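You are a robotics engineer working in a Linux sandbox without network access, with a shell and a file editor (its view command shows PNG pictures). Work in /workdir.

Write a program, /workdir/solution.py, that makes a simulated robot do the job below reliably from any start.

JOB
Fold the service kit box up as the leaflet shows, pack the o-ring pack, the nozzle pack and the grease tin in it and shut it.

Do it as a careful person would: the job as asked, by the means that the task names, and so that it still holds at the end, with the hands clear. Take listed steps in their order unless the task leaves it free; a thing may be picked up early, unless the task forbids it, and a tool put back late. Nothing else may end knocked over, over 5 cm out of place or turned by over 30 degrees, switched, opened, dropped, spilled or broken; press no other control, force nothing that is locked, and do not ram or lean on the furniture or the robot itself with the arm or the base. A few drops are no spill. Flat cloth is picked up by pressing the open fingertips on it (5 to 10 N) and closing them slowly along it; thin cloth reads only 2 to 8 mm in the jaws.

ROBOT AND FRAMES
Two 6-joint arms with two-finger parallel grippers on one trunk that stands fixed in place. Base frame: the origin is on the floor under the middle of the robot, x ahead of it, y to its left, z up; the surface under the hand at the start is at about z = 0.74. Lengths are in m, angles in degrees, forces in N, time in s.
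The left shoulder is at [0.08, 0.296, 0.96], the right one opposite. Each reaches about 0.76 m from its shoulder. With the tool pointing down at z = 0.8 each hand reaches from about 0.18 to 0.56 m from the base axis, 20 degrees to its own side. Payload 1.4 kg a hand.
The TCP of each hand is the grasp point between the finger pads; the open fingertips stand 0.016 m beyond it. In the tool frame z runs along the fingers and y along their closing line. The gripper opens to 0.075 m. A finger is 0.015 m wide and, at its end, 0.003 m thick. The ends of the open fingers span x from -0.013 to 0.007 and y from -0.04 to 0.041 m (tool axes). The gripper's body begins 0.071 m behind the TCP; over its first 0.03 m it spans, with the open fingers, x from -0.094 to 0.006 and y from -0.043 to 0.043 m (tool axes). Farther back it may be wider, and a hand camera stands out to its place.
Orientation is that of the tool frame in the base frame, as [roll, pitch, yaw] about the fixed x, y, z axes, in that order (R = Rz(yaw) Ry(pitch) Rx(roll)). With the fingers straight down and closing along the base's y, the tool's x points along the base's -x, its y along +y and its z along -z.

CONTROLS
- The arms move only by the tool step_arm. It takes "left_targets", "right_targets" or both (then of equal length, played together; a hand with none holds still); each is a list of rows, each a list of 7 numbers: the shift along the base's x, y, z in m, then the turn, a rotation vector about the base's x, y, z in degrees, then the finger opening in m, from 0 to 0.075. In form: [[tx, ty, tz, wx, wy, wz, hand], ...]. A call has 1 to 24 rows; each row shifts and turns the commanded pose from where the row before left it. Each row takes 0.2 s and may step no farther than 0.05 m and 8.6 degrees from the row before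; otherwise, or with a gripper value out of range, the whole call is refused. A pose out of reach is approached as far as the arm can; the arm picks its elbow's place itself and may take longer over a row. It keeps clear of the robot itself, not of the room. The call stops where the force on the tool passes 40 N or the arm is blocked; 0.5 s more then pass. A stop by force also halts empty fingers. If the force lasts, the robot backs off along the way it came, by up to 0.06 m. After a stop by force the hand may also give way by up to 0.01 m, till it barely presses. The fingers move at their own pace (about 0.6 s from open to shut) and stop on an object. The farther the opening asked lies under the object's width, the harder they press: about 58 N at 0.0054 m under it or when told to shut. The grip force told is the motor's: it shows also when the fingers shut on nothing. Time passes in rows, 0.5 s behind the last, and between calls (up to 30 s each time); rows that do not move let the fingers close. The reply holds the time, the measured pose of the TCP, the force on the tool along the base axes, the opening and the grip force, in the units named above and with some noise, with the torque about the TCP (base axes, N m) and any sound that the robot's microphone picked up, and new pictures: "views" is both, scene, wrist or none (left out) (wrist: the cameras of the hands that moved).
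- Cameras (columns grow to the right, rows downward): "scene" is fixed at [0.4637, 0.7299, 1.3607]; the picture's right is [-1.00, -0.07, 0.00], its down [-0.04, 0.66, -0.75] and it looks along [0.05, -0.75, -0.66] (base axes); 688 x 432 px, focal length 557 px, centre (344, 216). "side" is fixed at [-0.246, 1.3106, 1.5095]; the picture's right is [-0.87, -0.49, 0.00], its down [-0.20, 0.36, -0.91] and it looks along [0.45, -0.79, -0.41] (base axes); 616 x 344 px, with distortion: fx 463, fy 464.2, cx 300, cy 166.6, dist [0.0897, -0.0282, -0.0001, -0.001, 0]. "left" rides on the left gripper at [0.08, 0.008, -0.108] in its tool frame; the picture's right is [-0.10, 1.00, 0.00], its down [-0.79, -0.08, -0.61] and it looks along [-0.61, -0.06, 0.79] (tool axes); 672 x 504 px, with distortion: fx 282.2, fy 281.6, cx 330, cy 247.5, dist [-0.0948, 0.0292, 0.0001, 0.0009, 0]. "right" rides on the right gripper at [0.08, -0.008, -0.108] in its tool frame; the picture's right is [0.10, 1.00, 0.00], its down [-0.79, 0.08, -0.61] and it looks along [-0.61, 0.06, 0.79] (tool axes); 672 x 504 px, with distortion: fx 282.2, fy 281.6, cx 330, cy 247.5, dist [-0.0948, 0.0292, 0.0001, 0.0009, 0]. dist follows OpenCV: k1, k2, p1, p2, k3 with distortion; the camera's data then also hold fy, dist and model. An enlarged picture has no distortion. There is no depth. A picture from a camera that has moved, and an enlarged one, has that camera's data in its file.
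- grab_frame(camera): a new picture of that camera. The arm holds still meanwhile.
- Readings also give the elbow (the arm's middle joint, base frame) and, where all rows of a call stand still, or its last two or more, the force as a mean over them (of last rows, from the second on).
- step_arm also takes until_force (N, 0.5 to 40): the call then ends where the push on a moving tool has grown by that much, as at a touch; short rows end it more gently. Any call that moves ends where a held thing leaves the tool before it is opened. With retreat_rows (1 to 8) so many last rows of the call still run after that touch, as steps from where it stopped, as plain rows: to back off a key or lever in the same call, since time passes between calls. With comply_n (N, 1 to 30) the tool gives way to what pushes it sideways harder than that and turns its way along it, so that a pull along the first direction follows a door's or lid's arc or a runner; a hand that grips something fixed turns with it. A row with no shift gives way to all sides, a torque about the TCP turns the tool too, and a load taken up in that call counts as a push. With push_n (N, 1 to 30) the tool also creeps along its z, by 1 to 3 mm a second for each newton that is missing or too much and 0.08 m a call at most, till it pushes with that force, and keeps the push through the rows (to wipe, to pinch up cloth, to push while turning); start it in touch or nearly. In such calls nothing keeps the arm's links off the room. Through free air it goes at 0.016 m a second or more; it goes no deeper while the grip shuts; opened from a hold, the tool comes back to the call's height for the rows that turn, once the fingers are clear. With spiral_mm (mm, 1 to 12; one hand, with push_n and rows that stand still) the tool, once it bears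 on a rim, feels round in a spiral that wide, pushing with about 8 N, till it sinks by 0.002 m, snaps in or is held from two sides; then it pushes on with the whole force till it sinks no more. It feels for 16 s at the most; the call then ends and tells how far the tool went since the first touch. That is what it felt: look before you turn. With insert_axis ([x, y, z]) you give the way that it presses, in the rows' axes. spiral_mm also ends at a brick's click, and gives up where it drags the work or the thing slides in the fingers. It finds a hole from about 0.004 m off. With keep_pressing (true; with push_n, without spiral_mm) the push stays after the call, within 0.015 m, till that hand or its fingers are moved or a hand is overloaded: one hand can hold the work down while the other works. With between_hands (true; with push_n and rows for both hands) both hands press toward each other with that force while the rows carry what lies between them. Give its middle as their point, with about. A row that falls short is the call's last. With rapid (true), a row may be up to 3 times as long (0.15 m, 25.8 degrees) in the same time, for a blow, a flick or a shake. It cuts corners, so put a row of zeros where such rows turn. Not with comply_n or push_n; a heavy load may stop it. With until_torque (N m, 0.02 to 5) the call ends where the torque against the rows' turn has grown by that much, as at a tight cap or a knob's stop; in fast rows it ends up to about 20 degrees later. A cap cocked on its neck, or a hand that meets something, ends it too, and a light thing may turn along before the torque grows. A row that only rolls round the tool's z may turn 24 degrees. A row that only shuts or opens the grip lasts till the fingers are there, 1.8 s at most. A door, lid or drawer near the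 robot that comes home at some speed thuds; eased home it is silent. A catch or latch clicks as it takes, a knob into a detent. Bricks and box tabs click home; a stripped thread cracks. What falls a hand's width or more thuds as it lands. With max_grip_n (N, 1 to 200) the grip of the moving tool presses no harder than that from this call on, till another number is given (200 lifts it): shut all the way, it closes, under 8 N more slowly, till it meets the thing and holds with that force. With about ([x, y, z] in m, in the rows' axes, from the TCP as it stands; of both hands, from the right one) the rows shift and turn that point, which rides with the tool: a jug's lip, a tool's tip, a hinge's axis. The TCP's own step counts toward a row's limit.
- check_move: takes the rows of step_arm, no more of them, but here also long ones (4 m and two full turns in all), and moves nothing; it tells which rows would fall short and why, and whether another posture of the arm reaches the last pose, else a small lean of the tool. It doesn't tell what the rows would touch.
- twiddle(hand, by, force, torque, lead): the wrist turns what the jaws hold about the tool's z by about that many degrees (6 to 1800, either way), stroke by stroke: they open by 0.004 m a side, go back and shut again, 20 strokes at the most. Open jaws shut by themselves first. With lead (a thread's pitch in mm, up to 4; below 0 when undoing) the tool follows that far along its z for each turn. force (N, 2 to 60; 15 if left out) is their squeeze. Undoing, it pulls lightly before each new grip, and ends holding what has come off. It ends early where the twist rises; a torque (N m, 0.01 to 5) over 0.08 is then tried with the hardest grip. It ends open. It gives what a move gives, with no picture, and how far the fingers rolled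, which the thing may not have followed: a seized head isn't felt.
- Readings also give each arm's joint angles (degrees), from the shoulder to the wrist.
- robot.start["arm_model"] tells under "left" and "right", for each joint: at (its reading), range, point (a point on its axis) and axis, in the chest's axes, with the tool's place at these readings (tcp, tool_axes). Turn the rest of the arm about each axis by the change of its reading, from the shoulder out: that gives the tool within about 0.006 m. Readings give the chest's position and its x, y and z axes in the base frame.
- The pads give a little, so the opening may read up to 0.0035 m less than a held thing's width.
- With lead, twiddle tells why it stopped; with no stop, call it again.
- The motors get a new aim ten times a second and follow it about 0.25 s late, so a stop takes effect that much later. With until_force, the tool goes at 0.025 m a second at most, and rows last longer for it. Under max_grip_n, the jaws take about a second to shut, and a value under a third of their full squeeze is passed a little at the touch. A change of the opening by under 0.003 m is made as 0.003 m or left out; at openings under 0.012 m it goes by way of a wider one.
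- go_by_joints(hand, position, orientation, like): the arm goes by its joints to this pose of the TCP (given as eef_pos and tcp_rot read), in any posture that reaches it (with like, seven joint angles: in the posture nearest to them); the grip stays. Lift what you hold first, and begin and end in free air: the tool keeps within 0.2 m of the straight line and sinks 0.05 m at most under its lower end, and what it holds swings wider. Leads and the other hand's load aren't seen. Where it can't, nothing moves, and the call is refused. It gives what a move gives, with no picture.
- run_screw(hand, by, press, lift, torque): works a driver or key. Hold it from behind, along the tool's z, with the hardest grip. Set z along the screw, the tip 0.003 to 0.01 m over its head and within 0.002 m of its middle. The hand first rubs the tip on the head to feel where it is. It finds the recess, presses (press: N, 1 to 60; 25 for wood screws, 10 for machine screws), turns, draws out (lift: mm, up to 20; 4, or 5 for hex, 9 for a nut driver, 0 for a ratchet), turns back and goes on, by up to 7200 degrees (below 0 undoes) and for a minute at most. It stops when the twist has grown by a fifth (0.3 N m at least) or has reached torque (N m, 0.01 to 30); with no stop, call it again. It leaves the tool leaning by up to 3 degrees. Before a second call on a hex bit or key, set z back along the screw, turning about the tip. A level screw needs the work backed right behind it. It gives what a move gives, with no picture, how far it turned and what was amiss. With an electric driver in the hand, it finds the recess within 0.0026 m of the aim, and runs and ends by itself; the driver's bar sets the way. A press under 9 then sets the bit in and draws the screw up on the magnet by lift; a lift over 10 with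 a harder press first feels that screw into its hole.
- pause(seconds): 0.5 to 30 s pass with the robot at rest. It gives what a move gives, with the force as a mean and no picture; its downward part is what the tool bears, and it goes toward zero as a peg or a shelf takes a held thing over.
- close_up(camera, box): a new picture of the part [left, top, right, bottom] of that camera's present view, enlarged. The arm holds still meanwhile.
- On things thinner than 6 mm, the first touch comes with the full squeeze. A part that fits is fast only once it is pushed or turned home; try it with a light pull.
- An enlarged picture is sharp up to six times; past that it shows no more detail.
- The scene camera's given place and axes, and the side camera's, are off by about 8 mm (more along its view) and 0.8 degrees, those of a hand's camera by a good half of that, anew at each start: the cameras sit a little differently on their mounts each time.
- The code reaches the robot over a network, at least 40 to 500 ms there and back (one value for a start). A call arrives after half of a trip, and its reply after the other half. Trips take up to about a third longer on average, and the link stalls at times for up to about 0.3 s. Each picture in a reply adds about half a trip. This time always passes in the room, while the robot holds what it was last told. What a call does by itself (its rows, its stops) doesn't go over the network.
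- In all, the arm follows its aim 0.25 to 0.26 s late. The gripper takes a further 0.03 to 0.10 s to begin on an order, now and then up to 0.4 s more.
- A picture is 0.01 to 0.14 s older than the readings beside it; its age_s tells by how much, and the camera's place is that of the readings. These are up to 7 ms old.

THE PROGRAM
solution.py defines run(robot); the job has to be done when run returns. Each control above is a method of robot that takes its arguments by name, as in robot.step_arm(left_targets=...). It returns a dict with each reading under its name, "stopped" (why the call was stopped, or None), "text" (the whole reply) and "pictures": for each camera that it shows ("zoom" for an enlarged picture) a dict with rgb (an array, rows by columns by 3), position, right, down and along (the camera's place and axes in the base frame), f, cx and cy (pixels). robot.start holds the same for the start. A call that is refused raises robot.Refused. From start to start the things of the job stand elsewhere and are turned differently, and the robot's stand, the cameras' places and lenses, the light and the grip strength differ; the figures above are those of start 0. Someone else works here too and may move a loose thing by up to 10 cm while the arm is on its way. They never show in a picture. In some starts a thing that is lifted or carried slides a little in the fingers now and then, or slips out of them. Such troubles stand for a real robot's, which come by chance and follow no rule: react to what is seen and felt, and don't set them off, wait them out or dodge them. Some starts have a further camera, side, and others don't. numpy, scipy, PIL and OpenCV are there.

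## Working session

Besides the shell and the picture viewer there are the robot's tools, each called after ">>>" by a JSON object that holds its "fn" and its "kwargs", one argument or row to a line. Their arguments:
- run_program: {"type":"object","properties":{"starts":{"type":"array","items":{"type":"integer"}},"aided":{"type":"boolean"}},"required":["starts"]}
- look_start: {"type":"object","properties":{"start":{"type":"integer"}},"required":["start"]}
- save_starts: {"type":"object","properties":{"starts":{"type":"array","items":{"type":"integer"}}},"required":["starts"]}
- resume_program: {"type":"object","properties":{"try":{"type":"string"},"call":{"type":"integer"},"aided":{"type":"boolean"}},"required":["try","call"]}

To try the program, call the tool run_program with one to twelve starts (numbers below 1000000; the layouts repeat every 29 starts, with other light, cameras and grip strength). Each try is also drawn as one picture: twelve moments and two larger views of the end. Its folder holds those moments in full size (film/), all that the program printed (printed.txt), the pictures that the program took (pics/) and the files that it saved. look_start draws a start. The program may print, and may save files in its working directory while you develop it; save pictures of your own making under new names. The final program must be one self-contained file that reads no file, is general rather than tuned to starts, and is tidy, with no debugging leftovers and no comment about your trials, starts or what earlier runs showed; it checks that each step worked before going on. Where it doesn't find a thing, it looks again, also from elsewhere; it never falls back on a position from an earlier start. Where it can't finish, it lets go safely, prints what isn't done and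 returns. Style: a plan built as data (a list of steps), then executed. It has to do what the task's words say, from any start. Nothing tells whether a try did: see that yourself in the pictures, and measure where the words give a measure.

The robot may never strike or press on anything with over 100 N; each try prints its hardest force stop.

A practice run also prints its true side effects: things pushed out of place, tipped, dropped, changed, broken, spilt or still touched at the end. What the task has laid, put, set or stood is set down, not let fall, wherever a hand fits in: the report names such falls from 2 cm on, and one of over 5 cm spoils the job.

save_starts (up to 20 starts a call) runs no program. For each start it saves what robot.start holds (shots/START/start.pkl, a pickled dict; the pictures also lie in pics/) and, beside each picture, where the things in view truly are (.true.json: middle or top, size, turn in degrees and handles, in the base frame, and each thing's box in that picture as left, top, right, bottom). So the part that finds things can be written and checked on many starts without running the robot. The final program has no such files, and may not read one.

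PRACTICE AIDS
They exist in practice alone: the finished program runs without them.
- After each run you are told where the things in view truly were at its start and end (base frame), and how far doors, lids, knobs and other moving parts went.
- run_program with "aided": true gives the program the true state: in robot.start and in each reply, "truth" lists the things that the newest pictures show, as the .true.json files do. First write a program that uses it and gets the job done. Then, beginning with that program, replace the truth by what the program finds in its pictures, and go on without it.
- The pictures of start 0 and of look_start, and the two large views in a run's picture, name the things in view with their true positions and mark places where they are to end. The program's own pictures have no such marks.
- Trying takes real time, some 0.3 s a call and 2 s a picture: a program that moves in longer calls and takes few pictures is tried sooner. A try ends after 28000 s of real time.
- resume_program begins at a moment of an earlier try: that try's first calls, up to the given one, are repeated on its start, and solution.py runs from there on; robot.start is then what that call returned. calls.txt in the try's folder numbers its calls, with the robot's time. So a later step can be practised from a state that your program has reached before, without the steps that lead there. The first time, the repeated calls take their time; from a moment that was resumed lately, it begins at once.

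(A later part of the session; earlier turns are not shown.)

```bash
cd /workdir; sed -n 420,480p src/work.py; cat src/task.py
```

```text
        self.box.angles["tuck"] = 60
        self.rig.go("right", self.on_flap("right", "tuck", {}, 55, 27, .03))
        self.rig.grip("left", .035)

    def on_lid(self, lid, back=90, push=0, clear=6, press=0):
        """The inner fingertip on the outside of the lid, the outer one over its crease."""
        F = inv(self.frame) @ self.box.bent({"lid": lid, "back wall": back}).frames()["lid"]
        R = leaning(min(np.interp(back, (35, 60), (76, 68)), 180 - lid - back - clear), np.interp(back, (40, 75), (26, 5)))
        force = push * (F[:3, 2] + .3 * F[:3, 0] * (lid > 0)) + press * np.array([0, .25, -1])
        return self.way(R, apply(F, (.19, 0, 0)) * 1000, np.interp(back, (35, 70), (.03, .071)), 1, force)

    def lower_lid(self):
        """Push the back wall upright and the lid down till its wings are in, and hold it there."""
        lid, back = self.box.angles["lid"], self.box.angles["back wall"]
        start = self.on_lid(lid, back - 5)
        self.approach("right", start.moved(-.055 * start.T[:3, 2]), .12, .004)
        self.rig.go("right", start, self.on_lid(lid, back))
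        self.rig.go("right", *[self.on_lid(lid, b, 1.7) for b in np.linspace(back, 90, 8)[1:]], speed=.08)
        for a in [a for a in (20, 38, 48) if a > lid] + [58]:
            self.rig.follow("right", [self.on_lid(a, 90, 2.8)], .05, .003, (3, 3, 3))
        self.rig.go("right", self.on_lid(60, 90, 2, 0), self.on_lid(60, 90, 0, -2, 15), speed=.03)
        self.box.angles |= {"lid": 60, "back wall": 90}

    def on_tuck(self, angle, lid, radius, out=0):
        """The left hand's shut fingers on the outside of the tuck. Their push leans the back wall back."""
        give = np.interp(angle, (75, 104), (0, 3))
        F = inv(self.frame) @ self.box.bent({"tuck": angle, "lid": lid + give, "back wall": 90 - give}).frames()["tuck"]
        point = apply(F, np.array([242.6 + radius, 0, -1 - out]) / 1000) * 1000
        push = .11 * max(angle - self.box.angles["tuck"], 0) * unit((0, -69.1, 30) - point)
        return self.way(leaning(-45, 5), point, 0., 0, push)

    def lid_angle(self):
        """How far the lid is down from upright, by the right hand's inner finger on it."""
        _, y, z = self.tip("right", 1)
        return np.degrees(np.arctan2(y + 69.1, z - 46.4)) + 1.5

    def tuck_in(self):
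        """Push the tuck inward while the lid goes down, till it is behind the front wall."""
        angle, lid, here = self.box.angles["tuck"], self.lid_angle(), Way(self.arms["left"].T, 0.)
        self.rig.go("left", here, here.moved(-.04 * here.T[:3, 2]), self.on_tuck(angle, lid, 22, 25), self.on_tuck(angle, lid, 22, 5))
        self.rig.follow("left", [self.on_tuck(a, lid + 1, 22) for a in np.linspace(angle, 98, 4)[1:]], .03, .002, (3, 5, 2))
        for lid, radius in ((66, 23), (70, 24), (74, 24), (78, 19)):
            self.rig.move({"left": [self.on_tuck(102, lid, radius)], "right": [self.on_lid(lid, 90, 0, -2, 15)]}, .03)
            self.rig.follow("left", [self.on_tuck(102, lid, radius)], .03, .002, (3, 5, 2))
        self.rig.go("right", *[self.on_lid(a, 90, 0, -1, 15) for a in (81, 84)], speed=.04)
        if self.lid_angle() < 79:
            raise Trouble("the tuck does not go in behind the front wall")
        self.rig.go("left", Way(self.arms["left"].T, 0.), self.on_tuck(90, 74, 22, 30))
        self.rig.go("right", self.on_lid(90, 90, 0, 0, 12), self.on_lid(90, 90, 0, 5, 10), speed=.04)
        self.let_go("right")
        self.box.angles |= {"lid": 93, "back wall": 89, "tuck": 86}

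    def shut(self):
        self.pin("left", 0, 66, 50, 15, 48)
        self.lower_lid()
        self.tuck_in()


# ---------------------------------------------------------------- handling the things

# Poses of the left hand's fingertips for calibration: place (mm), roll, pitch and yaw.
HIGH_VIEWS = [((-30, 60, 160), 0, 0, 0), ((30, 170, 140), -25, 10, -40), ((-20, 0, 140), 12, 12, 30)]
LOW_VIEWS = [((0, 180, 70), -55, 8, 0), ((0, 110, 70), -30, 5, 0), ((-25, 0, 45), 0, 0, 0), ((-20, 60, 90), 22, 10, 0),
             ((0, 60, 70), 0, 10, -80), ((-80, 30, 60), 0, 28, 0), ((-60, 90, 80), -10, 0, 30)]

# The blank's place for folding, and where the card and the hands sweep low over the table (mm).
HOME = pose(None, (.375, 0, TABLE))
WORK_AREA = [np.divide(corners, 1000) for corners in (
    [(170, 140), (610, 135), (670, 70), (670, -70), (605, -165), (545, -215), (345, -295), (170, -295)],
    [(170, 0), (170, 270), (435, 270), (495, 215), (495, 0)])]


def room(points, areas):
    """The least distance of points from the convex hulls of the areas; below zero inside."""
    hulls = [cv2.convexHull(np.float32(area[:, :2])) for area in areas]
    return min(-cv2.pointPolygonTest(hull, (float(p[0]), float(p[1])), True) for hull in hulls for p in points)


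def clear_of_board(way):
    points = apply(way.T, np.vstack(hand_parts(way.opening)))
    return np.hypot(np.maximum(points[:, 0] - BOARD[:, 0].max(), 0), np.maximum(points[:, 2] - BOARD[:, 2].max(), 0)).min() > .026


class Job(Folder):
    """All that the steps of the plan do and check."""

    def __init__(self, robot):
        super().__init__(Rig(robot), None)
        self.eyes = Eyes(self.rig)
        self.things = [Thing("o-ring pack", (75, 45, 18), dark_blue, (32, 25)),
                       Thing("nozzle pack", (85, 36, 19), yellow, (27, -29)),
                       Thing("grease tin", (47, 47, 18), red, (-46, -2))]
        self.looks, self.tips, self.places = {hand: [] for hand in HANDS}, {hand: [] for hand in HANDS}, []
        self.held = {}
        self.seen, self.trust = dict.fromkeys(HINGES, 0.), 1.

    # Looking and calibrating.

    def find_blank(self):
        self.park(*HANDS)
        for camera in CAMERAS:
            view = self.eyes.take(camera)
            box = search_card([view], Box(pose(None, (.39, 0, TABLE))), .22, 44)
            fit_card([view], box, np.zeros(6), {}, [[.015] * 3 + [.05] * 3], [.015, .01, .006, .003, .002])
            hits = agreement([view], box)
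            if share(hits) > .8 and hits.sum() > 100:
                self.box = box
                return self.survey(HIGH_VIEWS, HOME, .08)
        raise Trouble("no camera shows the blank")

    def survey(self, poses, frame, slack):
        """Calibrate the arms and the cameras on the flat blank, seen from these poses."""
        def seen_from(hand):
            view, arm = self.eyes.aligned(hand, self.box, slack), self.arms[hand]
            return [(arm.q, arm.side, len(self.places), inv(self.box.T) @ view.T)] if view else []

        looks = {hand: seen_from(hand) for hand in HANDS}
        for hand, s in SIGN.items():
            arm = self.arms[hand]
            for (x, y, z), roll, pitch, yaw in poses:
                way = self.way(leaning(s * roll, pitch, s * yaw), (x, s * y, z), OPEN * (z < 50), frame=frame)
                if not arm.reaches(way.T):
                    continue
                self.rig.go(hand, way, speed=.2)
                looks[hand] += seen_from(hand)
                if way.opening:
                    view = self.eyes.take(hand, apply(arm.T, tip_marks(OPEN + .05)))
                    pixels = fingertips_in(view, arm.mount, arm.opening)
                    self.tips[hand] += [] if pixels is None else [(view, arm.opening, pixels)]
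            self.park(hand)
        if min(map(len, looks.values())) <= len(poses) / 2:
            raise Trouble("the hands' cameras show too little of the blank")
        looks = {hand: self.looks[hand] + looks[hand] for hand in HANDS}
        places, misfits = calibrate(self.arms, looks, self.tips, [*self.places, self.box.T])
        self.misfits = misfits
        if np.percentile(misfits, 80) > .002:
            raise Trouble("the views of the blank disagree")
        self.looks, self.places, self.box.T = looks, places, places[-1]
        for hand in HANDS:
            self.rig.go(hand, Way(PARK[hand], 0.))
        self.eyes.register(self.box)

    def look(self, creases={}):
        """Park the hands and see how the card and the things lie now.

        Where the pictures leave doubt, look wider, at all folds, and from elsewhere.
        """
        creases = {name: span for name, span in creases.items() if name not in self.latched}
        folds = {name: creases.get(name, (0, 111)) for name in HINGES
                 if name in creases or self.box.angles[name] > 5 and name not in self.latched}
        loose = [thing for thing in self.things if thing.T is not None and not thing.packed]
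        sights = []
        for margin, sought, shift in ((.05, creases, 0), (.2, folds, 0), (.1, folds, .07)):
            self.park(*HANDS)
            if shift:
                self.rig.move({hand: [Way(PARK[hand], 0.).moved(shift * np.array([-.3, s, .2]))] for hand, s in SIGN.items()})
            views = [self.eyes.take(camera, extent(self.box, margin)) for camera in CAMERAS]
            for thing in loose:
                thing.find(views, thing.T[:3, 3], .12)
            for view in views:
                view.hidden |= silhouette(view, [thing.corners(2) for thing in loose], 2)
            sights.append(follow_card(views, self.box, self.seen, sought))
            if share(sights[-1].hits) > min(.82, self.trust - .05):
                break
        box = max(sights, key=lambda box: share(box.hits))
        if share(box.hits) < .5:
            raise Trouble("the pictures do not show the box clearly")
        self.box, self.seen, self.trust = box, dict(box.angles), share(box.hits)
        for thing in self.things:
            thing.T = self.berth(thing) if thing.packed else thing.T

    def search_table(self, things):
        """Look for things all over the table: from the parking poses, then from over either side."""
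        for y in (None, .33, .12):
            views = [self.eyes.take("scene")]
            for hand, s in SIGN.items():
                if y:
                    self.rig.go(hand, Way(tool_at(leaning(0, 5), np.array([.30, s * y, .96])), 0.), speed=.2)
                views.append(self.eyes.take(hand))
                self.park(hand)
            things = [thing for thing in things if not thing.find(views, np.array([.42, -.02, TABLE]), .42)]
            if not things:
                return
        raise Trouble(f"the {things[0].name} is nowhere to be seen")

    # Moving things.

    def hand_for(self, thing):
        return "left" if thing.T[1, 3] > self.box.T[1, 3] else "right"

    def reaching(self, hand, point, roll=0, push=(0, 0, 0)):
        """Shut fingertips at a point, leaning by a roll, and outward where it is far."""
        out = (point - self.arms[hand].shoulder) * [1, 1, 0]
        tilt = np.clip((np.linalg.norm(out) - .43) * 210, 0, 42)
        R = rotvec(np.cross(unit(out), UP) * np.radians(tilt)) @ leaning(roll)
        return Way(tool_at(R, point), 0., push)

    def slide(self, tracks, force, lean=0):
        """Press fingertips on the first points of their tracks and draw what lies there along."""
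        def ways(part, push=0, pull=0):
            return {hand: [self.reaching(hand, p, -SIGN[hand] * lean, pull * unit(track[-1] - track[0]) - push * UP)
                           for p in track[part]] for hand, track in tracks.items()}

        for hand, (first,) in ways(slice(1)).items():
            self.approach(hand, first.moved(.01 * UP), within=.002)
        self.rig.move(ways(slice(1), 2), .012)
        self.rig.move(ways(slice(1), force), .012)
        self.rig.move(ways(slice(None), force, .4 * force), .05)
        self.rig.move({hand: self.rise(hand, .04) for hand in tracks}, .05)

    def straighten(self):
        """Slide the blank toward its place. The fingertips creep on the card, so they go further."""
        d = difference(self.box.T, HOME)
        travel = np.linalg.norm(d[:3]) + .105 * abs(d[5])
        d *= min(1.08 + .008 / travel, .13 / np.linalg.norm(d[:3]))
        self.slide({hand: [apply(shifted(self.box.T, d * t), (-.01, .105 * s, CARD)) for t in np.linspace(0, 1, 6)]
                    for hand, s in SIGN.items()}, 11, 20)

    def others(self, thing):
        return [other.corners() for other in self.things if other is not thing]

    def sweep(self):
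        """The area that the blank covers on its way to its working place."""
        return [np.vstack([outline_points(self.box), outline_points(Box(HOME))])]

    def grasp_for(self, hand, thing):
        """The best way to take a thing from above, if there is one."""
        yaws = np.arange(-90, 91, 15) if thing.round else (yaw_of(thing.T) + 90) % 180 + np.array([-270, -90, 90])
        opening = min(thing.size[1] + .024, OPEN)
        ways = {yaw: Way(tool_at(leaning(0, 0, yaw), thing.T[:3, 3] + .005 * UP), opening) for yaw in yaws if abs(yaw) < 130}

        def merit(yaw):
            fingers = apply(ways[yaw].T, block((-20, 7), np.array([-1, 1]) * (opening * 500 + 5), 0))
            return min(room(fingers, self.others(thing)), .012) - 1e-5 * abs(yaw)

        for yaw in sorted(ways, key=merit, reverse=True):
            if self.arms[hand].reaches(ways[yaw].T, ways[yaw].moved(.07 * UP).T) and clear_of_board(ways[yaw]):
                return ways[yaw]

    def draw_near(self, hand, thing):
        """Draw a thing that cannot be taken where it lies to where it can."""
        start, areas = thing.T[:3, 3], [*self.others(thing), outline_points(self.box)]
        ends = block(np.arange(min(start[0] * 1000 + 60, 380), 540, 15), np.arange(-335, 255, 15), TABLE * 1000)
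        ends = ends[np.abs(np.linalg.norm((ends - self.arms[hand].shoulder)[:, :2], axis=1) - .36) < .07]
        end = max(ends, key=lambda end: 3 * min(room(np.linspace(start, end, 6)[2:], areas), .055) - np.linalg.norm(end - start))
        self.slide({hand: np.linspace(start, end, 6) + thing.size[2] * UP}, 5)
        thing.T = pose(thing.T[:3, :3], end)

    def pick(self, thing):
        """Take a thing up and tell the hand; a thing that first had to be drawn nearer gives None."""
        hand = self.hand_for(thing)
        for _ in range(4):
            seen, grasp = thing.T[:3, 3], self.grasp_for(hand, thing)
            over = grasp.moved(.06 * UP) if grasp else self.reaching(hand, seen + .08 * UP)
            self.approach(hand, over, self.headroom(hand), .003)
            if not thing.find([self.eyes.take(hand)], seen, .12):
                self.park(hand)
                self.search_table([thing])
                return None
            if np.linalg.norm(thing.T[:3, 3] - seen) < .012:
                break
        grasp = self.grasp_for(hand, thing)
        if grasp is None:
            return self.draw_near(hand, thing)
        self.rig.go(hand, grasp.moved(.025 * UP))
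        self.rig.reach(hand, grasp, speed=.06, within=.002)
        self.rig.grip(hand, 0., max_grip_n=25)
        self.held[hand] = thing
        self.check_hold(hand)
        thing.T = self.arms[hand].T @ inv(grasp.T) @ thing.T
        return hand

    def headroom(self, hand):
        """The height for the fingertips to cross the box at."""
        return max(outline_points(self.box)[:, 2].max() - TABLE + .02, .065) if hand == "right" else .075

    def check_hold(self, hand):
        thing = self.held[hand]
        if abs(self.arms[hand].opening - thing.size[1] + .001) > .005:
            raise Trouble(f"the {thing.name} is not held properly")

    def put(self, hand, target, height):
        """Carry the held thing to a pose and set it down there."""
        thing, arm = self.held[hand], self.arms[hand]
        hold = inv(thing.T) @ arm.T
        askew = yaw_of(hold @ pose(DOWN))
        there = Way(target @ pose(rz(-askew if thing.round else 180 * round(askew / 180))) @ hold, 0.)
        self.approach(hand, there.moved(min(height - .005, .058) * UP), height, .003)
        self.check_hold(hand)
        self.rig.go(hand, there.moved(.015 * UP), speed=.06)
        self.rig.reach(hand, there, speed=.04, within=.0015)
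        thing.T = target
        self.release(hand)

    def release(self, hand):
        self.rig.grip(hand, min(self.held.pop(hand).size[1] + .009, OPEN), max_grip_n=200)

    def set_aside(self, areas):
        """Move the first thing that lies in any of these areas to a free spot."""
        thing = self.in_the_way(areas)[0]
        hand = self.pick(thing)
        if hand:
            spots = block(np.arange(385, 540, 10), np.arange(185, 256, 10) if hand == "left" else np.arange(-335, -200, 10), 740)
            spots = spots[np.linalg.norm((spots - self.arms[hand].shoulder)[:, :2], axis=1) < .468]
            outline = thing.corners() @ thing.T[:3, :3] - thing.T[:3, 3] @ thing.T[:3, :3]
            spot = max(spots, key=lambda p: 3 * min(room(outline + p, [*areas, *self.others(thing)]), .02)
                       + min(room(outline + p, WORK_AREA), .015) - .02 * p[0] - .1 * abs(p[1]))
            self.put(hand, pose(None, spot), .035)
            thing.aside = spot

    def in_the_way(self, areas):
        """The things in these areas, except those for which there is no better spot."""
        return [thing for thing in self.things if not thing.packed and room(thing.corners(), areas) < .004
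                and np.linalg.norm(thing.T[:3, 3] - thing.aside) > .015]

    def withdraw(self):
        """Set down what is held, let go of the card, and park."""
        with suppress(*self.rig.troubles):
            self.rig.ease()
        for hand, arm in self.arms.items():
            with suppress(*self.rig.troubles):
                if hand in self.held and arm.opening > .01:
                    self.rig.go(hand, Way(arm.T, 0.).moved((TABLE + .005 - apply(arm.T, TIP)[2]) * UP), until_force=8)
            with suppress(*self.rig.troubles):
                if hand in self.held:
                    self.release(hand)
                elif apply(arm.T, TIP)[2] < TABLE + .19:
                    self.rig.back_off(hand)
        for hand in HANDS * 2:
            with suppress(*self.rig.troubles):
                self.park(hand)

    def berth(self, thing):
        return self.frame @ pose(None, (*np.divide(thing.berth, 1000), CARD - .001))

    def pack(self, thing):
        hand, berth = self.pick(thing), self.berth(thing)
        if hand:
            self.put(hand, berth, self.headroom(hand))
            self.rig.go(hand, *self.rise(hand, .07))
            thing.packed = thing.find([self.eyes.take(hand)], berth[:3, 3], .015)

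    def locked(self):
        angles = self.box.angles
        return angles["front wall"] > 82 and angles["wall top"] + angles["inner wall"] > 168

    def front_is_lifted(self):
        return self.box.at(-163.8, 0, 0, "inner wall")[2] - self.box.T[2, 3] > .0115

    def is_shut(self):
        return all(abs(self.box.angles[name] - 90) < most for name, most in (("back wall", 8), ("lid", 9), ("tuck", 12)))

    def lies_at(self, T, within=.012, turn=4):
        d = difference(self.box.T, T)
        return np.linalg.norm(d[:3]) < within and abs(np.degrees(d[5])) < turn


# ---------------------------------------------------------------- the plan

# creases: those that the step bends, with the angles to look for them at; None if there is nothing to look at.
# needs: steps whose results have to hold before this one is tried.
Step = namedtuple("Step", "name act done creases needs tries", defaults=({}, (), 3))


def plan(job):
    def bend(name, act, crease, low, high, creases, *needs):
        return Step(name, act, lambda: low <= job.box.angles[crease] <= high, creases, needs)

    def place(name, act, x, y, within=.016, turn=4):
        turned = pose(rz(-90), (x, y, TABLE))
        return Step(name, partial(act, turned), partial(job.lies_at, turned, within, turn), {}, [room], 5)

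    def clear(name, areas):
        return Step(name, lambda: job.set_aside(areas()), lambda: not job.in_the_way(areas()), {}, (), 10)

    front = {"front wall": (0, 96), "wall top": (0, 96)}
    back = {"back wall": (0, 96)}
    way = clear("clear the blank's way", job.sweep)
    room = clear("make room for folding", lambda: WORK_AREA)
    flat = Step("lay the blank straight again", job.straighten, partial(job.lies_at, HOME, .025, 8), {}, [way], 5)
    home = Step("put the blank back", partial(job.turn_box, HOME), partial(job.lies_at, HOME, .03, 9), {}, [room])
    turned = place("turn the front to the left again", job.turn_box, .385, .045, .025, 7)
    between = place("bring the box between the hands", job.shift_tray, .36, .025)
    ears = [bend(f"fold the {hand} {end} ear in", partial(job.fold_ear, hand, end), f"{hand} {end} ear", 76, 106,
                 {f"{hand} {end} ear": (0, 135)}, home, room) for hand in HANDS for end in ENDS]
    flaps = [
        bend("raise the back wall and fold the left wing", partial(job.fold_wing, "left"), "left wing", 80, 104,
             back | {"left wing": (0, 120)}, room, place("bring the left wing within reach", job.shift_tray, .365, .12)),
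        bend("fold the right wing", partial(job.fold_wing, "right"), "right wing", 80, 104,
             back | {"right wing": (0, 120)}, room, place("bring the right wing within reach", job.shift_tray, .40, .14)),
        bend("fold the tuck", job.bend_tuck, "tuck", 48, 95,
             back | {"tuck": (0, 96)}, room, place("bring the tuck within reach", job.shift_tray, .38, .11))]
    packing = [Step(f"pack the {thing.name}", partial(job.pack, thing), partial(getattr, thing, "packed"), {}, [between], 7)
               for thing in job.things]
    return [
        Step("find the blank", job.find_blank, lambda: len(job.places) > 0, None),
        Step("find the things to pack", partial(job.search_table, job.things),
             lambda: all(thing.T is not None for thing in job.things), None),
        Step("lay the blank straight", job.straighten, partial(job.lies_at, HOME), {}, [way], 8),
        Step("calibrate close to the blank", lambda: job.survey(LOW_VIEWS, job.box.T, .01), lambda: len(job.places) > 1,
             {}, [flat, room]),
        bend("lift the right side", job.lift_right_side, "right side", 6, 110, {"right side": (0, 45)}, flat, room),
        bend("lift the left side", job.lift_left_side, "left side", 6, 110, {"right side": (0, 111), "left side": (0, 45)}, room),
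        *[bend(f"stand the {hand} side up", partial(job.stand_side, hand), f"{hand} side", 76, 100,
               {f"{hand} side": (0, 111)}, room) for hand in ("right", "left")],
        *ears,
        place("turn the front to the left", job.turn_box, .385, .045),
        Step("lift the front wall", job.lift_front, job.front_is_lifted, dict.fromkeys(front, (0, 45)), [turned, room]),
        bend("bend the front wall's top", job.roll_front, "wall top", 45, 110, front, turned, room),
        Step("lock the front wall", job.lock_front, job.locked, front | {"inner wall": (0, 111)}, [turned, room]),
        *flaps,
        *packing,
        Step("shut the box", job.shut, job.is_shut, back | {"lid": (0, 96), "tuck": (-12, 102)}, [between], 4),
    ]


def first_to_do(step):
    return next((first_to_do(need) for need in step.needs if not need.done()), step)


def attempt(job, name, act):
    try:
        act()
    except job.rig.troubles as trouble:
        print(f"Trouble while trying to {name}: {trouble}")
        job.withdraw()
        return False
    return True


def carry_out(job, goal):
    """Work on a step, and on what it needs, till the pictures show it done."""
    tries = Counter()
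    while not goal.done():
        step = first_to_do(goal)
        tries[step.name] += 1
        if tries[step.name] > step.tries:
            raise Trouble(f"cannot {step.name}")
        attempt(job, step.name, step.act)
        if step.creases is not None and not any(attempt(job, "look", partial(job.look, step.creases)) for _ in range(2)):
            raise Trouble("cannot see the box")


def run(robot):
    job = Job(robot)
    steps = plan(job)
    try:
        while steps:
            carry_out(job, steps[0])
            steps.pop(0)
        print("The box is folded, packed and shut.")
    except job.rig.troubles as trouble:
        job.withdraw()
        print(f"Giving up: {trouble}. Not done: " + "; ".join(step.name for step in steps))
```

```bash
cd /workdir; cat src/find.py; cat src/card.py; cat exp/dev.py
```

```text
# ---------------------------------------------------------------- looking

BOARD = block((-150, 145), (-450, 450), (780, 830))
PARK = {hand: tool_at(leaning(-16 * s, 10), np.array([.28, .24 * s, .955])) for hand, s in SIGN.items()}
TABLE_TOP = block(np.arange(340, 640, 15), np.arange(-400, 250, 15), TABLE * 1000)
CAMERAS = ("scene", *HANDS)


def ramp(x, zero, one):
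    return np.clip((x - zero) / (one - zero), 0, 1)


# Colours are judged by the logarithms of red, green and blue over those of the table.

def dark_blue(r, g, b):
    return ramp(b - 1.15 * r, .55, .75)


def yellow(r, g, b):
    return ramp(g - b, .1, .45)


def red(r, g, b):
    return ramp(r - g, .15, .45)


class Thing:
    """A thing to pack: its size, its colour, its place in the box, and where it was last seen."""

    def __init__(self, name, size, colour, berth):
        self.name, self.size, self.colour, self.berth = name, np.divide(size, 1000), colour, berth
        self.round = size[0] == size[1]
        self.T = None
        self.aside = np.zeros(3)
        self.packed = False

    def outside(self, points):
        """How far points, given in the thing's own frame, lie outside its outline."""
        if self.round:
            return np.linalg.norm(points[..., :2], axis=-1) - self.size[0] / 2
        return (np.abs(points[..., :2]) - self.size[:2] / 2).max(-1)

    def corners(self, margin=0):
        x, y, z = self.size * 1000
        return apply(self.T, block((-x / 2 - margin, x / 2 + margin), (-y / 2 - margin, y / 2 + margin), (0, z)))

    def find(self, views, centre, reach):
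        """Look for the thing within reach of a point, standing at its level. Tells whether it is there."""
        tints = []
        for view in views:
            letter = int(.003 * view.f[0] / np.linalg.norm(centre - view.T[:3, 3])) * 2 + 1
            tint = cv2.morphologyEx(self.colour(*view.tints).astype(np.float32), cv2.MORPH_CLOSE, np.ones((letter, letter)))
            tints.append(np.where(view.hidden, np.nan, tint))
        yaws = np.arange(0, 1 if self.round else 180, 10)
        for cell in (.003, .001):
            n, m = int(reach / cell), int(.06 / cell)
            grid = np.arange(-n - m, n + m + 1) * cell
            maps = np.array([np.minimum(*[view.from_above(tint, centre[0] + grid, centre[1] + grid, centre[2] + z)
                                          for z in (0, self.size[2])]) for view, tint in zip(views, tints)])
            seen = np.nansum(maps, 0) / np.maximum(np.isfinite(maps).sum(0), 1)
            around = np.stack(np.broadcast_arrays(grid[n:-n, None], grid[None, n:-n], 0), -1)
            matches = []
            for yaw in yaws:
                d = self.outside(around @ rz(yaw)) / cell
                inside = np.clip(.5 - d, 0, 1)
                ring = np.clip(.5 + .008 / cell - d, 0, 1) - inside
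                matches.append(cv2.filter2D(seen, -1, inside / inside.sum() - 1.6 * ring / ring.sum())[m:-m, m:-m])
            a, i, j = np.unravel_index(np.argmax(matches), np.shape(matches))
            centre, reach, yaw = centre + np.array([i - n, j - n, 0]) * cell, .006, yaws[a]
            yaws = yaws if self.round else yaw + np.arange(-9, 10, 1.5)
        self.match = np.max(matches)
        if self.match > .42:
            self.T = pose(rz(yaw), centre)
        return self.match > .42


class Eyes:
    """The scene camera and the hands' cameras, with what their given poses are off by."""

    def __init__(self, rig):
        self.rig = rig
        self.whole = {camera: View(rig.robot.start["pictures"][camera]) for camera in CAMERAS}
        self.corrections = dict.fromkeys(CAMERAS, np.eye(4))
        self.table = {}

    def given_pose(self, camera):
        return self.rig.arms[camera].camera if camera in HANDS else self.whole[camera].told

    def pose_of(self, camera):
        """The corrections of a hand's camera hold for its parking pose."""
        away = camera in HANDS and np.linalg.norm(difference(self.rig.arms[camera].T, PARK[camera])) > .04
        return self.given_pose(camera) if away else self.corrections[camera] @ self.given_pose(camera)

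    def take(self, camera, points=None):
        """A new picture, enlarged to these points, with the robot masked."""
        if points is None:
            picture = self.rig.robot.grab_frame(camera=camera)["pictures"][camera]
        else:
            whole = self.whole[camera]
            u = np.clip(whole.project(points, self.pose_of(camera)), 0, whole.size)
            half = whole.size / 2 * np.clip((np.ptp(u, axis=0) / whole.size).max(), 1 / 6, 1)
            middle = np.clip((u.min(0) + u.max(0)) / 2, half, whole.size - half)
            part = np.r_[middle - half, middle + half].round().astype(int).tolist()
            picture = self.rig.robot.close_up(camera=camera, box=part)["pictures"]["zoom"]
        view = View(picture)
        if camera in HANDS:
            arm = self.rig.arms[camera]
            arm.q = arm.chain.ik(view.told @ inv(arm.told_mount), arm.q)
        view.T = self.pose_of(camera)
        parts = [BOARD, *[part for arm in self.rig.arms.values() for part in arm_parts(arm)]]
        view.hidden = silhouette(view, parts, int(view.f[0] * (.025 if camera in HANDS else .012)))
        view.tints = self.tints(camera, view)
        return view

    def tints(self, camera, view):
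        light = np.log(cv2.GaussianBlur(view.rgb.astype(np.float32), (0, 0), .8) + 8)
        u = view.project(TABLE_TOP)
        x, y = u[view.shows(u)].astype(int).T
        brown = light[y, x][light[y, x, 0] - light[y, x, 2] > .4]
        if len(brown) > 30 or camera not in self.table:
            self.table[camera] = np.median(brown if len(brown) else light.reshape(-1, 3), 0)
        return np.moveaxis(light - self.table[camera], -1, 0)

    def aligned(self, camera, box, slack):
        """A new picture with its camera fitted to the flat blank, or None if it shows too little of that."""
        view = self.take(camera, None if camera in HANDS else extent(box, slack + .02))
        given, turn = view.T, .06 if camera in HANDS else .015
        for tilt in ((0, 0), (1, 0), (-1, 0), (0, 1), (0, -1)):
            view.T = shifted(given, turn * np.r_[0, 0, 0, tilt, 0])
            if slack > .02:
                view.T = box.T @ inv(search_card([view], box, slack, 12).T) @ view.T
            fit_card([view], box, np.zeros(6), {}, [[.015] * 3 + [turn] * 3], [.016, .012, .008, .005, .003, .002, .0012])
            hits = agreement([view], box)
            if share(hits) > .75 and hits.sum() > 70:
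                return view

    def register(self, box):
        """Make all cameras agree on the flat blank, the hands being parked."""
        for camera in CAMERAS:
            view = self.aligned(camera, box, .05)
            if view:
                self.corrections[camera] = view.T @ inv(self.given_pose(camera))


def outline_points(box):
    return np.vstack([apply(F, np.c_[PANELS[name][3], np.zeros(len(PANELS[name][3]))] / 1000)
                      for name, F in box.frames().items()])


def extent(box, margin):
    """Points that bound the card, with a margin round it."""
    return (outline_points(box)[:, None] + block((-1000, 1000), (-1000, 1000), (0, 1000)) * margin).reshape(-1, 3)


def follow_card(views, box, before, creases):
    """The card as the views show it, with the edge points that they bear out.

    box is what is expected, before the angles that were last seen, and creases the ranges of
    those that were worked on since, from the floor outward.
    """
    place, cameras = [.01, .01, 0, 0, 0, .05], [[.0006] * 3 + [.002] * 3] * len(views)
    starts = [view.T for view in views]
    steady, loose = ~edges_carried_by(creases), dict.fromkeys(HINGES, 3)

    def fit(box, bends, radii, among=True):
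        for view, T in zip(views, starts):
            view.T = T
        box = fit_card(views, box, place, bends, cameras, radii, among)
        box.hits = agreement(views, box, among)
        return box

    def scanned(box, branch, alone):
        for k, crease in enumerate(branch):
            later = branch[k + 1:] if alone and crease != "wall top" else []
            low, high = creases[crease]
            box = scan_crease(views, box, crease, np.arange(low, high + 1, 3), ~edges_carried_by(later))
        return box

    def best(boxes):
        """The first is what is expected; another has to be clearly better."""
        return max(boxes, key=lambda box: 2 * box.hits.sum() - len(box.hits) + 30 * (box is boxes[0]))

    def refined(box):
        return fit(box, loose | dict.fromkeys(creases, 8), [.004, .003, .002, .0015])

    placed = [fit(box, loose, [.008, .005, .003, .002], steady)]
    for reach, turn in ((.04, 10), (.14, 40), (.22, 100)):
        if share(best(placed).hits) < .75:
            placed.append(fit(search_card(views, box, reach, turn, steady), loose, [.008, .005, .003, .002], steady))
    box = refined(best(placed).bent({crease: box.angles[crease] for crease in creases}))
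    for root in dict.fromkeys(carried_by(crease)[-1] for crease in creases):
        branch = [crease for crease in creases if root in carried_by(crease)]
        unchanged = box.bent({crease: before[crease] for crease in branch})
        sprung = box.bent({crease: .65 * box.angles[crease] for crease in branch})
        box = best([box, *map(refined, (scanned(box, branch, True), scanned(unchanged, branch, True), scanned(sprung, branch, False)))])
    return refined(box)


# ---------------------------------------------------------------- the card
# Box frame: origin on the table under the middle of the floor, x from the front wall to the
# lid, y to the left, z up. Outlines are those of the flat blank, in mm.

TABLE = 0.74
CARD = 0.003


def mirrored(points):
    return [(x, -y) for x, y in points[::-1]]


def both_halves(points):
    return points + mirrored(points)


def card_panels():
    """name: (parent, a point of the hinge, hinge axis, outline clockwise from above)."""
    panels = {
        "floor": (None, None, None, both_halves([(-69.1, 86.5), (69.1, 86.5)])),
        "front wall": ("floor", (-69.1, 0), (0, 1), both_halves([(-114.8, 87.9), (-69.1, 87.9)])),
        "wall top": ("front wall", (-114, 0), (0, 1), both_halves([(-120.9, 83.9), (-114, 83.9)])),
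        "inner wall": ("wall top", (-120.9, 0), (0, 1), both_halves(
            [(-163.8, 31.3), (-166.8, 32.8), (-166.8, 63.7), (-163.8, 65.2), (-163.8, 80.9), (-120.9, 83.9)])),
        "back wall": ("floor", (69.1, 0), (0, -1), both_halves([(69.1, 86.7), (114.9, 86.7)])),
        "lid": ("back wall", (114, 0), (0, -1), both_halves([(114, 83), (243.6, 83)])),
        "tuck": ("lid", (242.6, 0), (0, -1), both_halves([(242.6, 77.9), (280.4, 65.8)])),
    }
    for hand, s in zip(HANDS, (1, -1)):
        for name, parent, point, axis, outline in (
                ("side", "floor", (0, 86.5), (s, 0), [(-66.3, 86.5), (-66.3, 131.8), (66.3, 131.8), (66.3, 86.5)]),
                ("front ear", hand + " side", (-65.7, 110), (0, 1),
                 [(-65.7, 89.8), (-124.3, 89.8), (-124.3, 119.7), (-104.1, 129.8), (-65.7, 129.8)]),
                ("back ear", hand + " side", (65.7, 110), (0, -1),
                 [(65.7, 129.8), (98.7, 129.9), (119.1, 119.8), (119.1, 89.8), (65.7, 89.8)]),
                ("wing", "lid", (178, 82), (s, 0),
                 [(121, 82), (122.4, 89.8), (129.8, 99.9), (144.2, 110.4), (161.7, 119.4), (222.5, 119.4), (237, 82)])):
            panels[f"{hand} {name}"] = (parent, (point[0], s * point[1]), axis, outline if s > 0 else mirrored(outline))
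    return panels


PANELS = card_panels()
HINGES = [name for name in PANELS if name != "floor"]
SLOT = [(-60, 29.4), (-60, 65.2), (-64.5, 65.2), (-64.5, 29.4)]


def hinge_line(name):
    _, point, axis, _ = PANELS[name]
    return np.array([point[0] / 1000, point[1] / 1000, CARD / 2]), np.array([axis[0], axis[1], 0.])


class Box:
    """Where the card lies and how far each of its creases is bent (degrees)."""

    def __init__(self, T, angles=None):
        self.T = T
        self.angles = dict.fromkeys(HINGES, 0.) | (angles or {})

    def bent(self, angles, still="floor"):
        """The card with other angles, one panel staying where it is."""
        box = Box(self.T, self.angles | angles)
        if still != "floor":
            box.T = self.frames()[still] @ inv(box.frames()[still]) @ box.T
        return box

    def frames(self):
        """For each panel, the pose that takes points of the flat blank to the base frame."""
        F = {"floor": self.T}
        for name in HINGES:
            F[name] = F[PANELS[name][0]] @ turn_about(*hinge_line(name), np.radians(self.angles[name]))
        return F

    def at(self, x, y, z, panel="floor"):
        """A point given in mm on the flat blank, carried along by a panel."""
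        return apply(self.T if panel == "floor" else self.frames()[panel], np.array([x, y, z]) / 1000)

import pickle, os, time, traceback
np.set_printoptions(precision=1,suppress=True,linewidth=200)
def truth_angles(truth):
    out={}
    for t in truth:
        if 'now' in t and t['name'].startswith('service kit box '):
            n=t['name'][16:].replace('lid wing','wing')
            out[n if n in HINGES else 'tuck' if ('flap' in n or 'tuck' in n) else n]=t['now']
    return out
def truth_box(truth):
    T={t['name']:t for t in truth}; A=[];B=[]
    ref={'':(0,0),' left front ear':(-94.3,109),' right front ear':(-94.3,-109),' left side':(0,109.2),' right side':(0,-109.2),' inner wall':(-143.1,0),' front wall':(-91.9,0),' wall top':(-117.7,0),' back wall':(91.9,0),' left back ear':(91.1,109),' right back ear':(91.1,-109),' lid':(178.3,0),' left lid wing':(181.1,98.8),' right lid wing':(181.1,-98.8)}
    for k,p in ref.items():
        if 'service kit box'+k in T: A.append(complex(*p)/1000); B.append(complex(*T['service kit box'+k]['centre'][:2]))
    A,B=np.array(A),np.array(B); r=((B-B.mean())*np.conj(A-A.mean())).sum(); r/=abs(r); c=B.mean()-r*A.mean()
    return pose(rz(np.degrees(np.angle(r))),[c.real,c.imag,.74])
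def overlay(view,box,name=None):
    im=np.ascontiguousarray(view.rgb[...,::-1]); k,P,u,n=visible_edges(view,box); ok=agreement([view],box)
    im[view.hidden>0]=im[view.hidden>0]//2+np.uint8([60,0,0])
    for p,o in zip(u,ok): cv2.circle(im,(int(p[0]*16),int(p[1]*16)),16,(0,200,0) if o else (0,0,255),-1,cv2.LINE_AA,4)
    if name: cv2.imwrite(name,im)
    return im
def abbr(k): return ''.join(w[0] for w in k.split()).upper()
def short(a): return ' '.join(abbr(k)+f'={v:.0f}' for k,v in a.items() if abs(v)>2.5)
COST={}
import builtins
def print(*a,echo=False):
    with open('log.txt','a') as f: builtins.print(*a,file=f)
    if echo or str(a[0]).startswith(('FAILED','end call')): builtins.print(*a)
class Count:
    def __init__(s,robot,n=0): s.robot=robot; s.n=n; s.start=robot.start; s.Refused=robot.Refused; s.truth={}; s.fresh={}; s.t=0; s.note(robot.start)
    def note(s,r):
        s.t=r.get('time_s',s.t)
        if r.get('truth') and r.get('pictures'):
            s.truth|={t['name']:t for t in r['truth']}; s.fresh|={t['name']:t for t in r['truth']}
    def __getattr__(s,k):
        f=getattr(s.robot,k)
        def g(**kw):
            s.n+=1; t=time.time(); r=f(**kw); s.note(r); c=COST.setdefault(k,[0,0]); c[0]+=1; c[1]+=time.time()-t
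            extra=[l[:200] for l in r['text'].split('\n') if not l.startswith(('time','left_','right_','chest','left joints','right joints')) and 'times; it has' not in l and l.strip() and l!='taken' and not l.startswith('stops so far')]
            if extra: print('  call',s.n,extra)
            return r
        return g
def register_module():
    import sys,types
    m=types.ModuleType(__name__); m.__dict__.update(globals()); sys.modules[__name__]=m
def lean_view(v):
    v=copy.copy(v); v.rgb=cv2.imencode('.png',v.rgb)[1]; v.hidden=cv2.imencode('.png',v.hidden)[1]; v.white=None; v.tints=None; return v
def full_view(v,table=None):
    v=copy.copy(v); v.rgb=cv2.imdecode(v.rgb,1); v.hidden=cv2.imdecode(v.hidden,0); v.white=whiteness(v.rgb); return v
def save(name,job):
    register_module(); r=job.rig.robot; job.rig.robot=None; rep=job.rig.reply; job.rig.reply=None
    for t in job.tips.values():
        for v,_,_ in t: v.tints=v.white=v.rgb=v.hidden=None
    pickle.dump((r.n,job),open(f'ck_{name}.pkl','wb')); job.rig.robot=r; job.rig.reply=rep
class U(pickle.Unpickler):
    def find_class(s,m,n): return globals()[n] if n in globals() and not m.startswith(('numpy','scipy','builtins')) else super().find_class(m,n)
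def load(path,robot):
    n,job=U(open('/workdir/runs/'+path,'rb')).load(); job.rig.robot=Count(robot,n); job.rig.reply=robot.start
    if not hasattr(job,'latched'):
        job.latched=('wall top','inner wall') if job.locked() else (); job.trust=1.
        for t in job.things: t.packed=t.T is not None and job.locked() and np.linalg.norm(t.T[:3,3]-job.box.T[:3,3])<.07
    return job
def resumed(robot):
    """(checkpoint path, step) whose call time matches the start"""
    import glob
    found=[]
    for d in sorted(glob.glob('/workdir/runs/0[6-9]*')+glob.glob('/workdir/runs/1*'))[::-1]:
        if not os.path.exists(d+'/calls.txt'): continue
        for l in open(d+'/calls.txt'):
            w=l.split()
            if len(w)>2 and w[0].isdigit() and abs(float(w[1])-robot.start['time_s'])<3:
                for p in glob.glob(d+'/ck_*.pkl'):
                    n,job=U(open(p,'rb')).load()
                    if n==int(w[0]) and max(np.abs(a.chain.fk(a.q)[:3,3]-robot.start[h+'_eef_pos']).max() for h,a in job.arms.items())<.0006: found.append((p[14:],int(p.split('_')[-1][:-4])))
        if found: return min(found,key=lambda f:f[1])
def load_of(arm):
    qa=arm.chain.ik(arm.aim,arm.q); J=arm.chain.jacobian(arm.q)[1]
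    tau=(qa-arm.q-arm.lead(arm.q,arm.side))*arm.STIFFNESS; w=1/(arm.FRICTION*arm.STIFFNESS)
    return np.linalg.lstsq(J[:3].T*w[:,None],tau*w,rcond=None)[0]
def true_place(job):
    T=job.rig.robot.truth; b=T.get('service kit box')
    if not b: return None
    ax=[T[k]['axis'] for k in T if k.endswith(('front wall','back wall')) and k in job.rig.robot.fresh]
    yaw=np.degrees(np.arctan2(-ax[0][0],ax[0][1])) if ax and not b.get('tilt') else b['yaw']+90
    return np.array(b['centre']),(yaw-yaw_of(job.box.T)+90)%180-90,b.get('tilt')
def report(job,tag):
    r=job.rig.robot; b=job.box
    out=f'{tag} t{r.t:.0f} trust{share(getattr(b,"hits",np.zeros(0))):.2f} box{b.T[:2,3]*1000} {yaw_of(b.T):.1f} {short(b.angles)}'
    p=true_place(job)
    if p:
        ta=truth_angles(r.fresh.values())
        out+=f' || off{(p[0]-b.T[:3,3])[:2]*1000} {p[1]:.1f}'+(f' tilt{p[2]}' if p[2] else '')+' true: '+' '.join(f'{abbr(k)}={v:.0f}' for k,v in ta.items() if abs(v-b.angles[k])>2.5)
        for t in job.things:
            if t.T is not None and t.name in r.fresh:
                c=r.fresh[t.name]; e=(np.array(c['centre'])-t.T[:3,3])[:2]*1000-(p[0]-b.T[:3,3])[:2]*1000; y=0 if t.round else (c['yaw']-yaw_of(t.T)+90)%180-90
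                if np.abs(e).max()>3.5 or abs(y)>4 or c.get('tilt'): out+=f' !{t.name[:3]}{e} {y:.0f} m{t.match:.2f} tilt{c.get("tilt")}'
    print(out)
def say(job,tag,h=None,finger=0,cam='scene'):
    r=job.rig.robot; r.fresh={}; r.grab_frame(camera=cam); out='    '+tag
    if h:
        a=job.arms[h]; out+=f' {job.tip(h,finger)} F{job.frame[:3,:3].T@load_of(a)} o{a.opening*1000:.1f}'
    p=true_place(job); print(out,short(truth_angles(r.fresh.values())),f'box{(p[0]-job.box.T[:3,3])*1000} {p[1]:.0f} t{p[2]}' if p else '')
_follow=follow_card; _look=Job.look; _survey=Job.survey; _find=Thing.find
LOOKS=[]
def follow_card(views,box,before,creases):
    global VIEWS
    LOOKS.append(([lean_view(v) for v in views],copy.deepcopy(box),dict(before),dict(creases))); VIEWS=views; return _follow(views,box,before,creases)
def look(job,creases={}):
    r=job.rig.robot; r.fresh={}; LOOKS.clear(); t=time.process_time()
    try: _look(job,creases); views=VIEWS
    finally:
        register_module(); pickle.dump((LOOKS[:],list(r.fresh.values()),job.things,job.eyes.table),open(f'look_{r.n:04d}.pkl','wb'))
    cv2.imwrite(f'look_{r.n:04d}.jpg',np.hstack([cv2.resize(overlay(v,job.box),(600,int(600*v.size[1]/v.size[0])))[:376] for v in views]))
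    report(job,f'  look{r.n}{"x"+str(len(LOOKS)) if len(LOOKS)>1 else ""} cpu{time.process_time()-t:.1f}'); return views
def survey(job,*a):
    try: _survey(job,*a)
    finally: print('  survey',[len(v) for v in job.looks.values()],[len(v) for v in job.tips.values()],getattr(job,'misfits',np.zeros(0))*1000)
    report(job,'  surveyed')
def find(t,views,centre,reach):
    ok=_find(t,views,centre,reach)
    if len(views)==1 or reach>.2: print(f'    {t.name} m{t.match:.2f}',t.T[:3,3]*1000 if ok else None,f'{yaw_of(t.T):.0f}' if ok else '')
    return ok
_hold=Job.check_hold
def check_hold(job,hand):
    t=job.held[hand]; r=job.rig.robot; r.fresh={}; r.grab_frame(camera=hand); c=r.fresh.get(t.name); a=job.arms[hand]; p=true_place(job)
    if c: print(f'    held {t.name[:3]} o{a.opening*1000:.1f} at',(np.array(c['centre'])-apply(a.T,TIP)-(p[0]-job.box.T[:3,3] if p else 0))*1000,f'yaw{(c["yaw"]-yaw_of(a.T)+90)%180-90:.0f} tilt{c.get("tilt")}')
    _hold(job,hand)
Job.check_hold=check_hold; Job.look=look; Job.survey=survey; Thing.find=find
_first=first_to_do
def first_to_do(step):
    s=_first(step)
    if s is not step and not any(n is s or not n.done() for n in s.needs): print('  >',s.name)
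    return s
UNTIL=None
def run(robot):
    t0=time.time()
    if robot.start['time_s']>1: path,first=resumed(robot); job=load(path,robot); print('resumed',path,echo=True)
    else: job=Job(Count(robot)); first=0
    steps=plan(job)
    for k,step in list(enumerate(steps))[first:UNTIL]:
        save(k,job)
        if not step.done(): print(f'[{k}] {step.name} call {job.rig.robot.n} real{time.time()-t0:.0f}')
        try: carry_out(job,step)
        except job.rig.troubles as e: print('FAILED',step.name,e); break
    else: save(k+1,job); print('end call',job.rig.robot.n,f'real{time.time()-t0:.0f}')
    job.withdraw(); print('cost',{k:(n,round(t)) for k,(n,t) in COST.items()})
```

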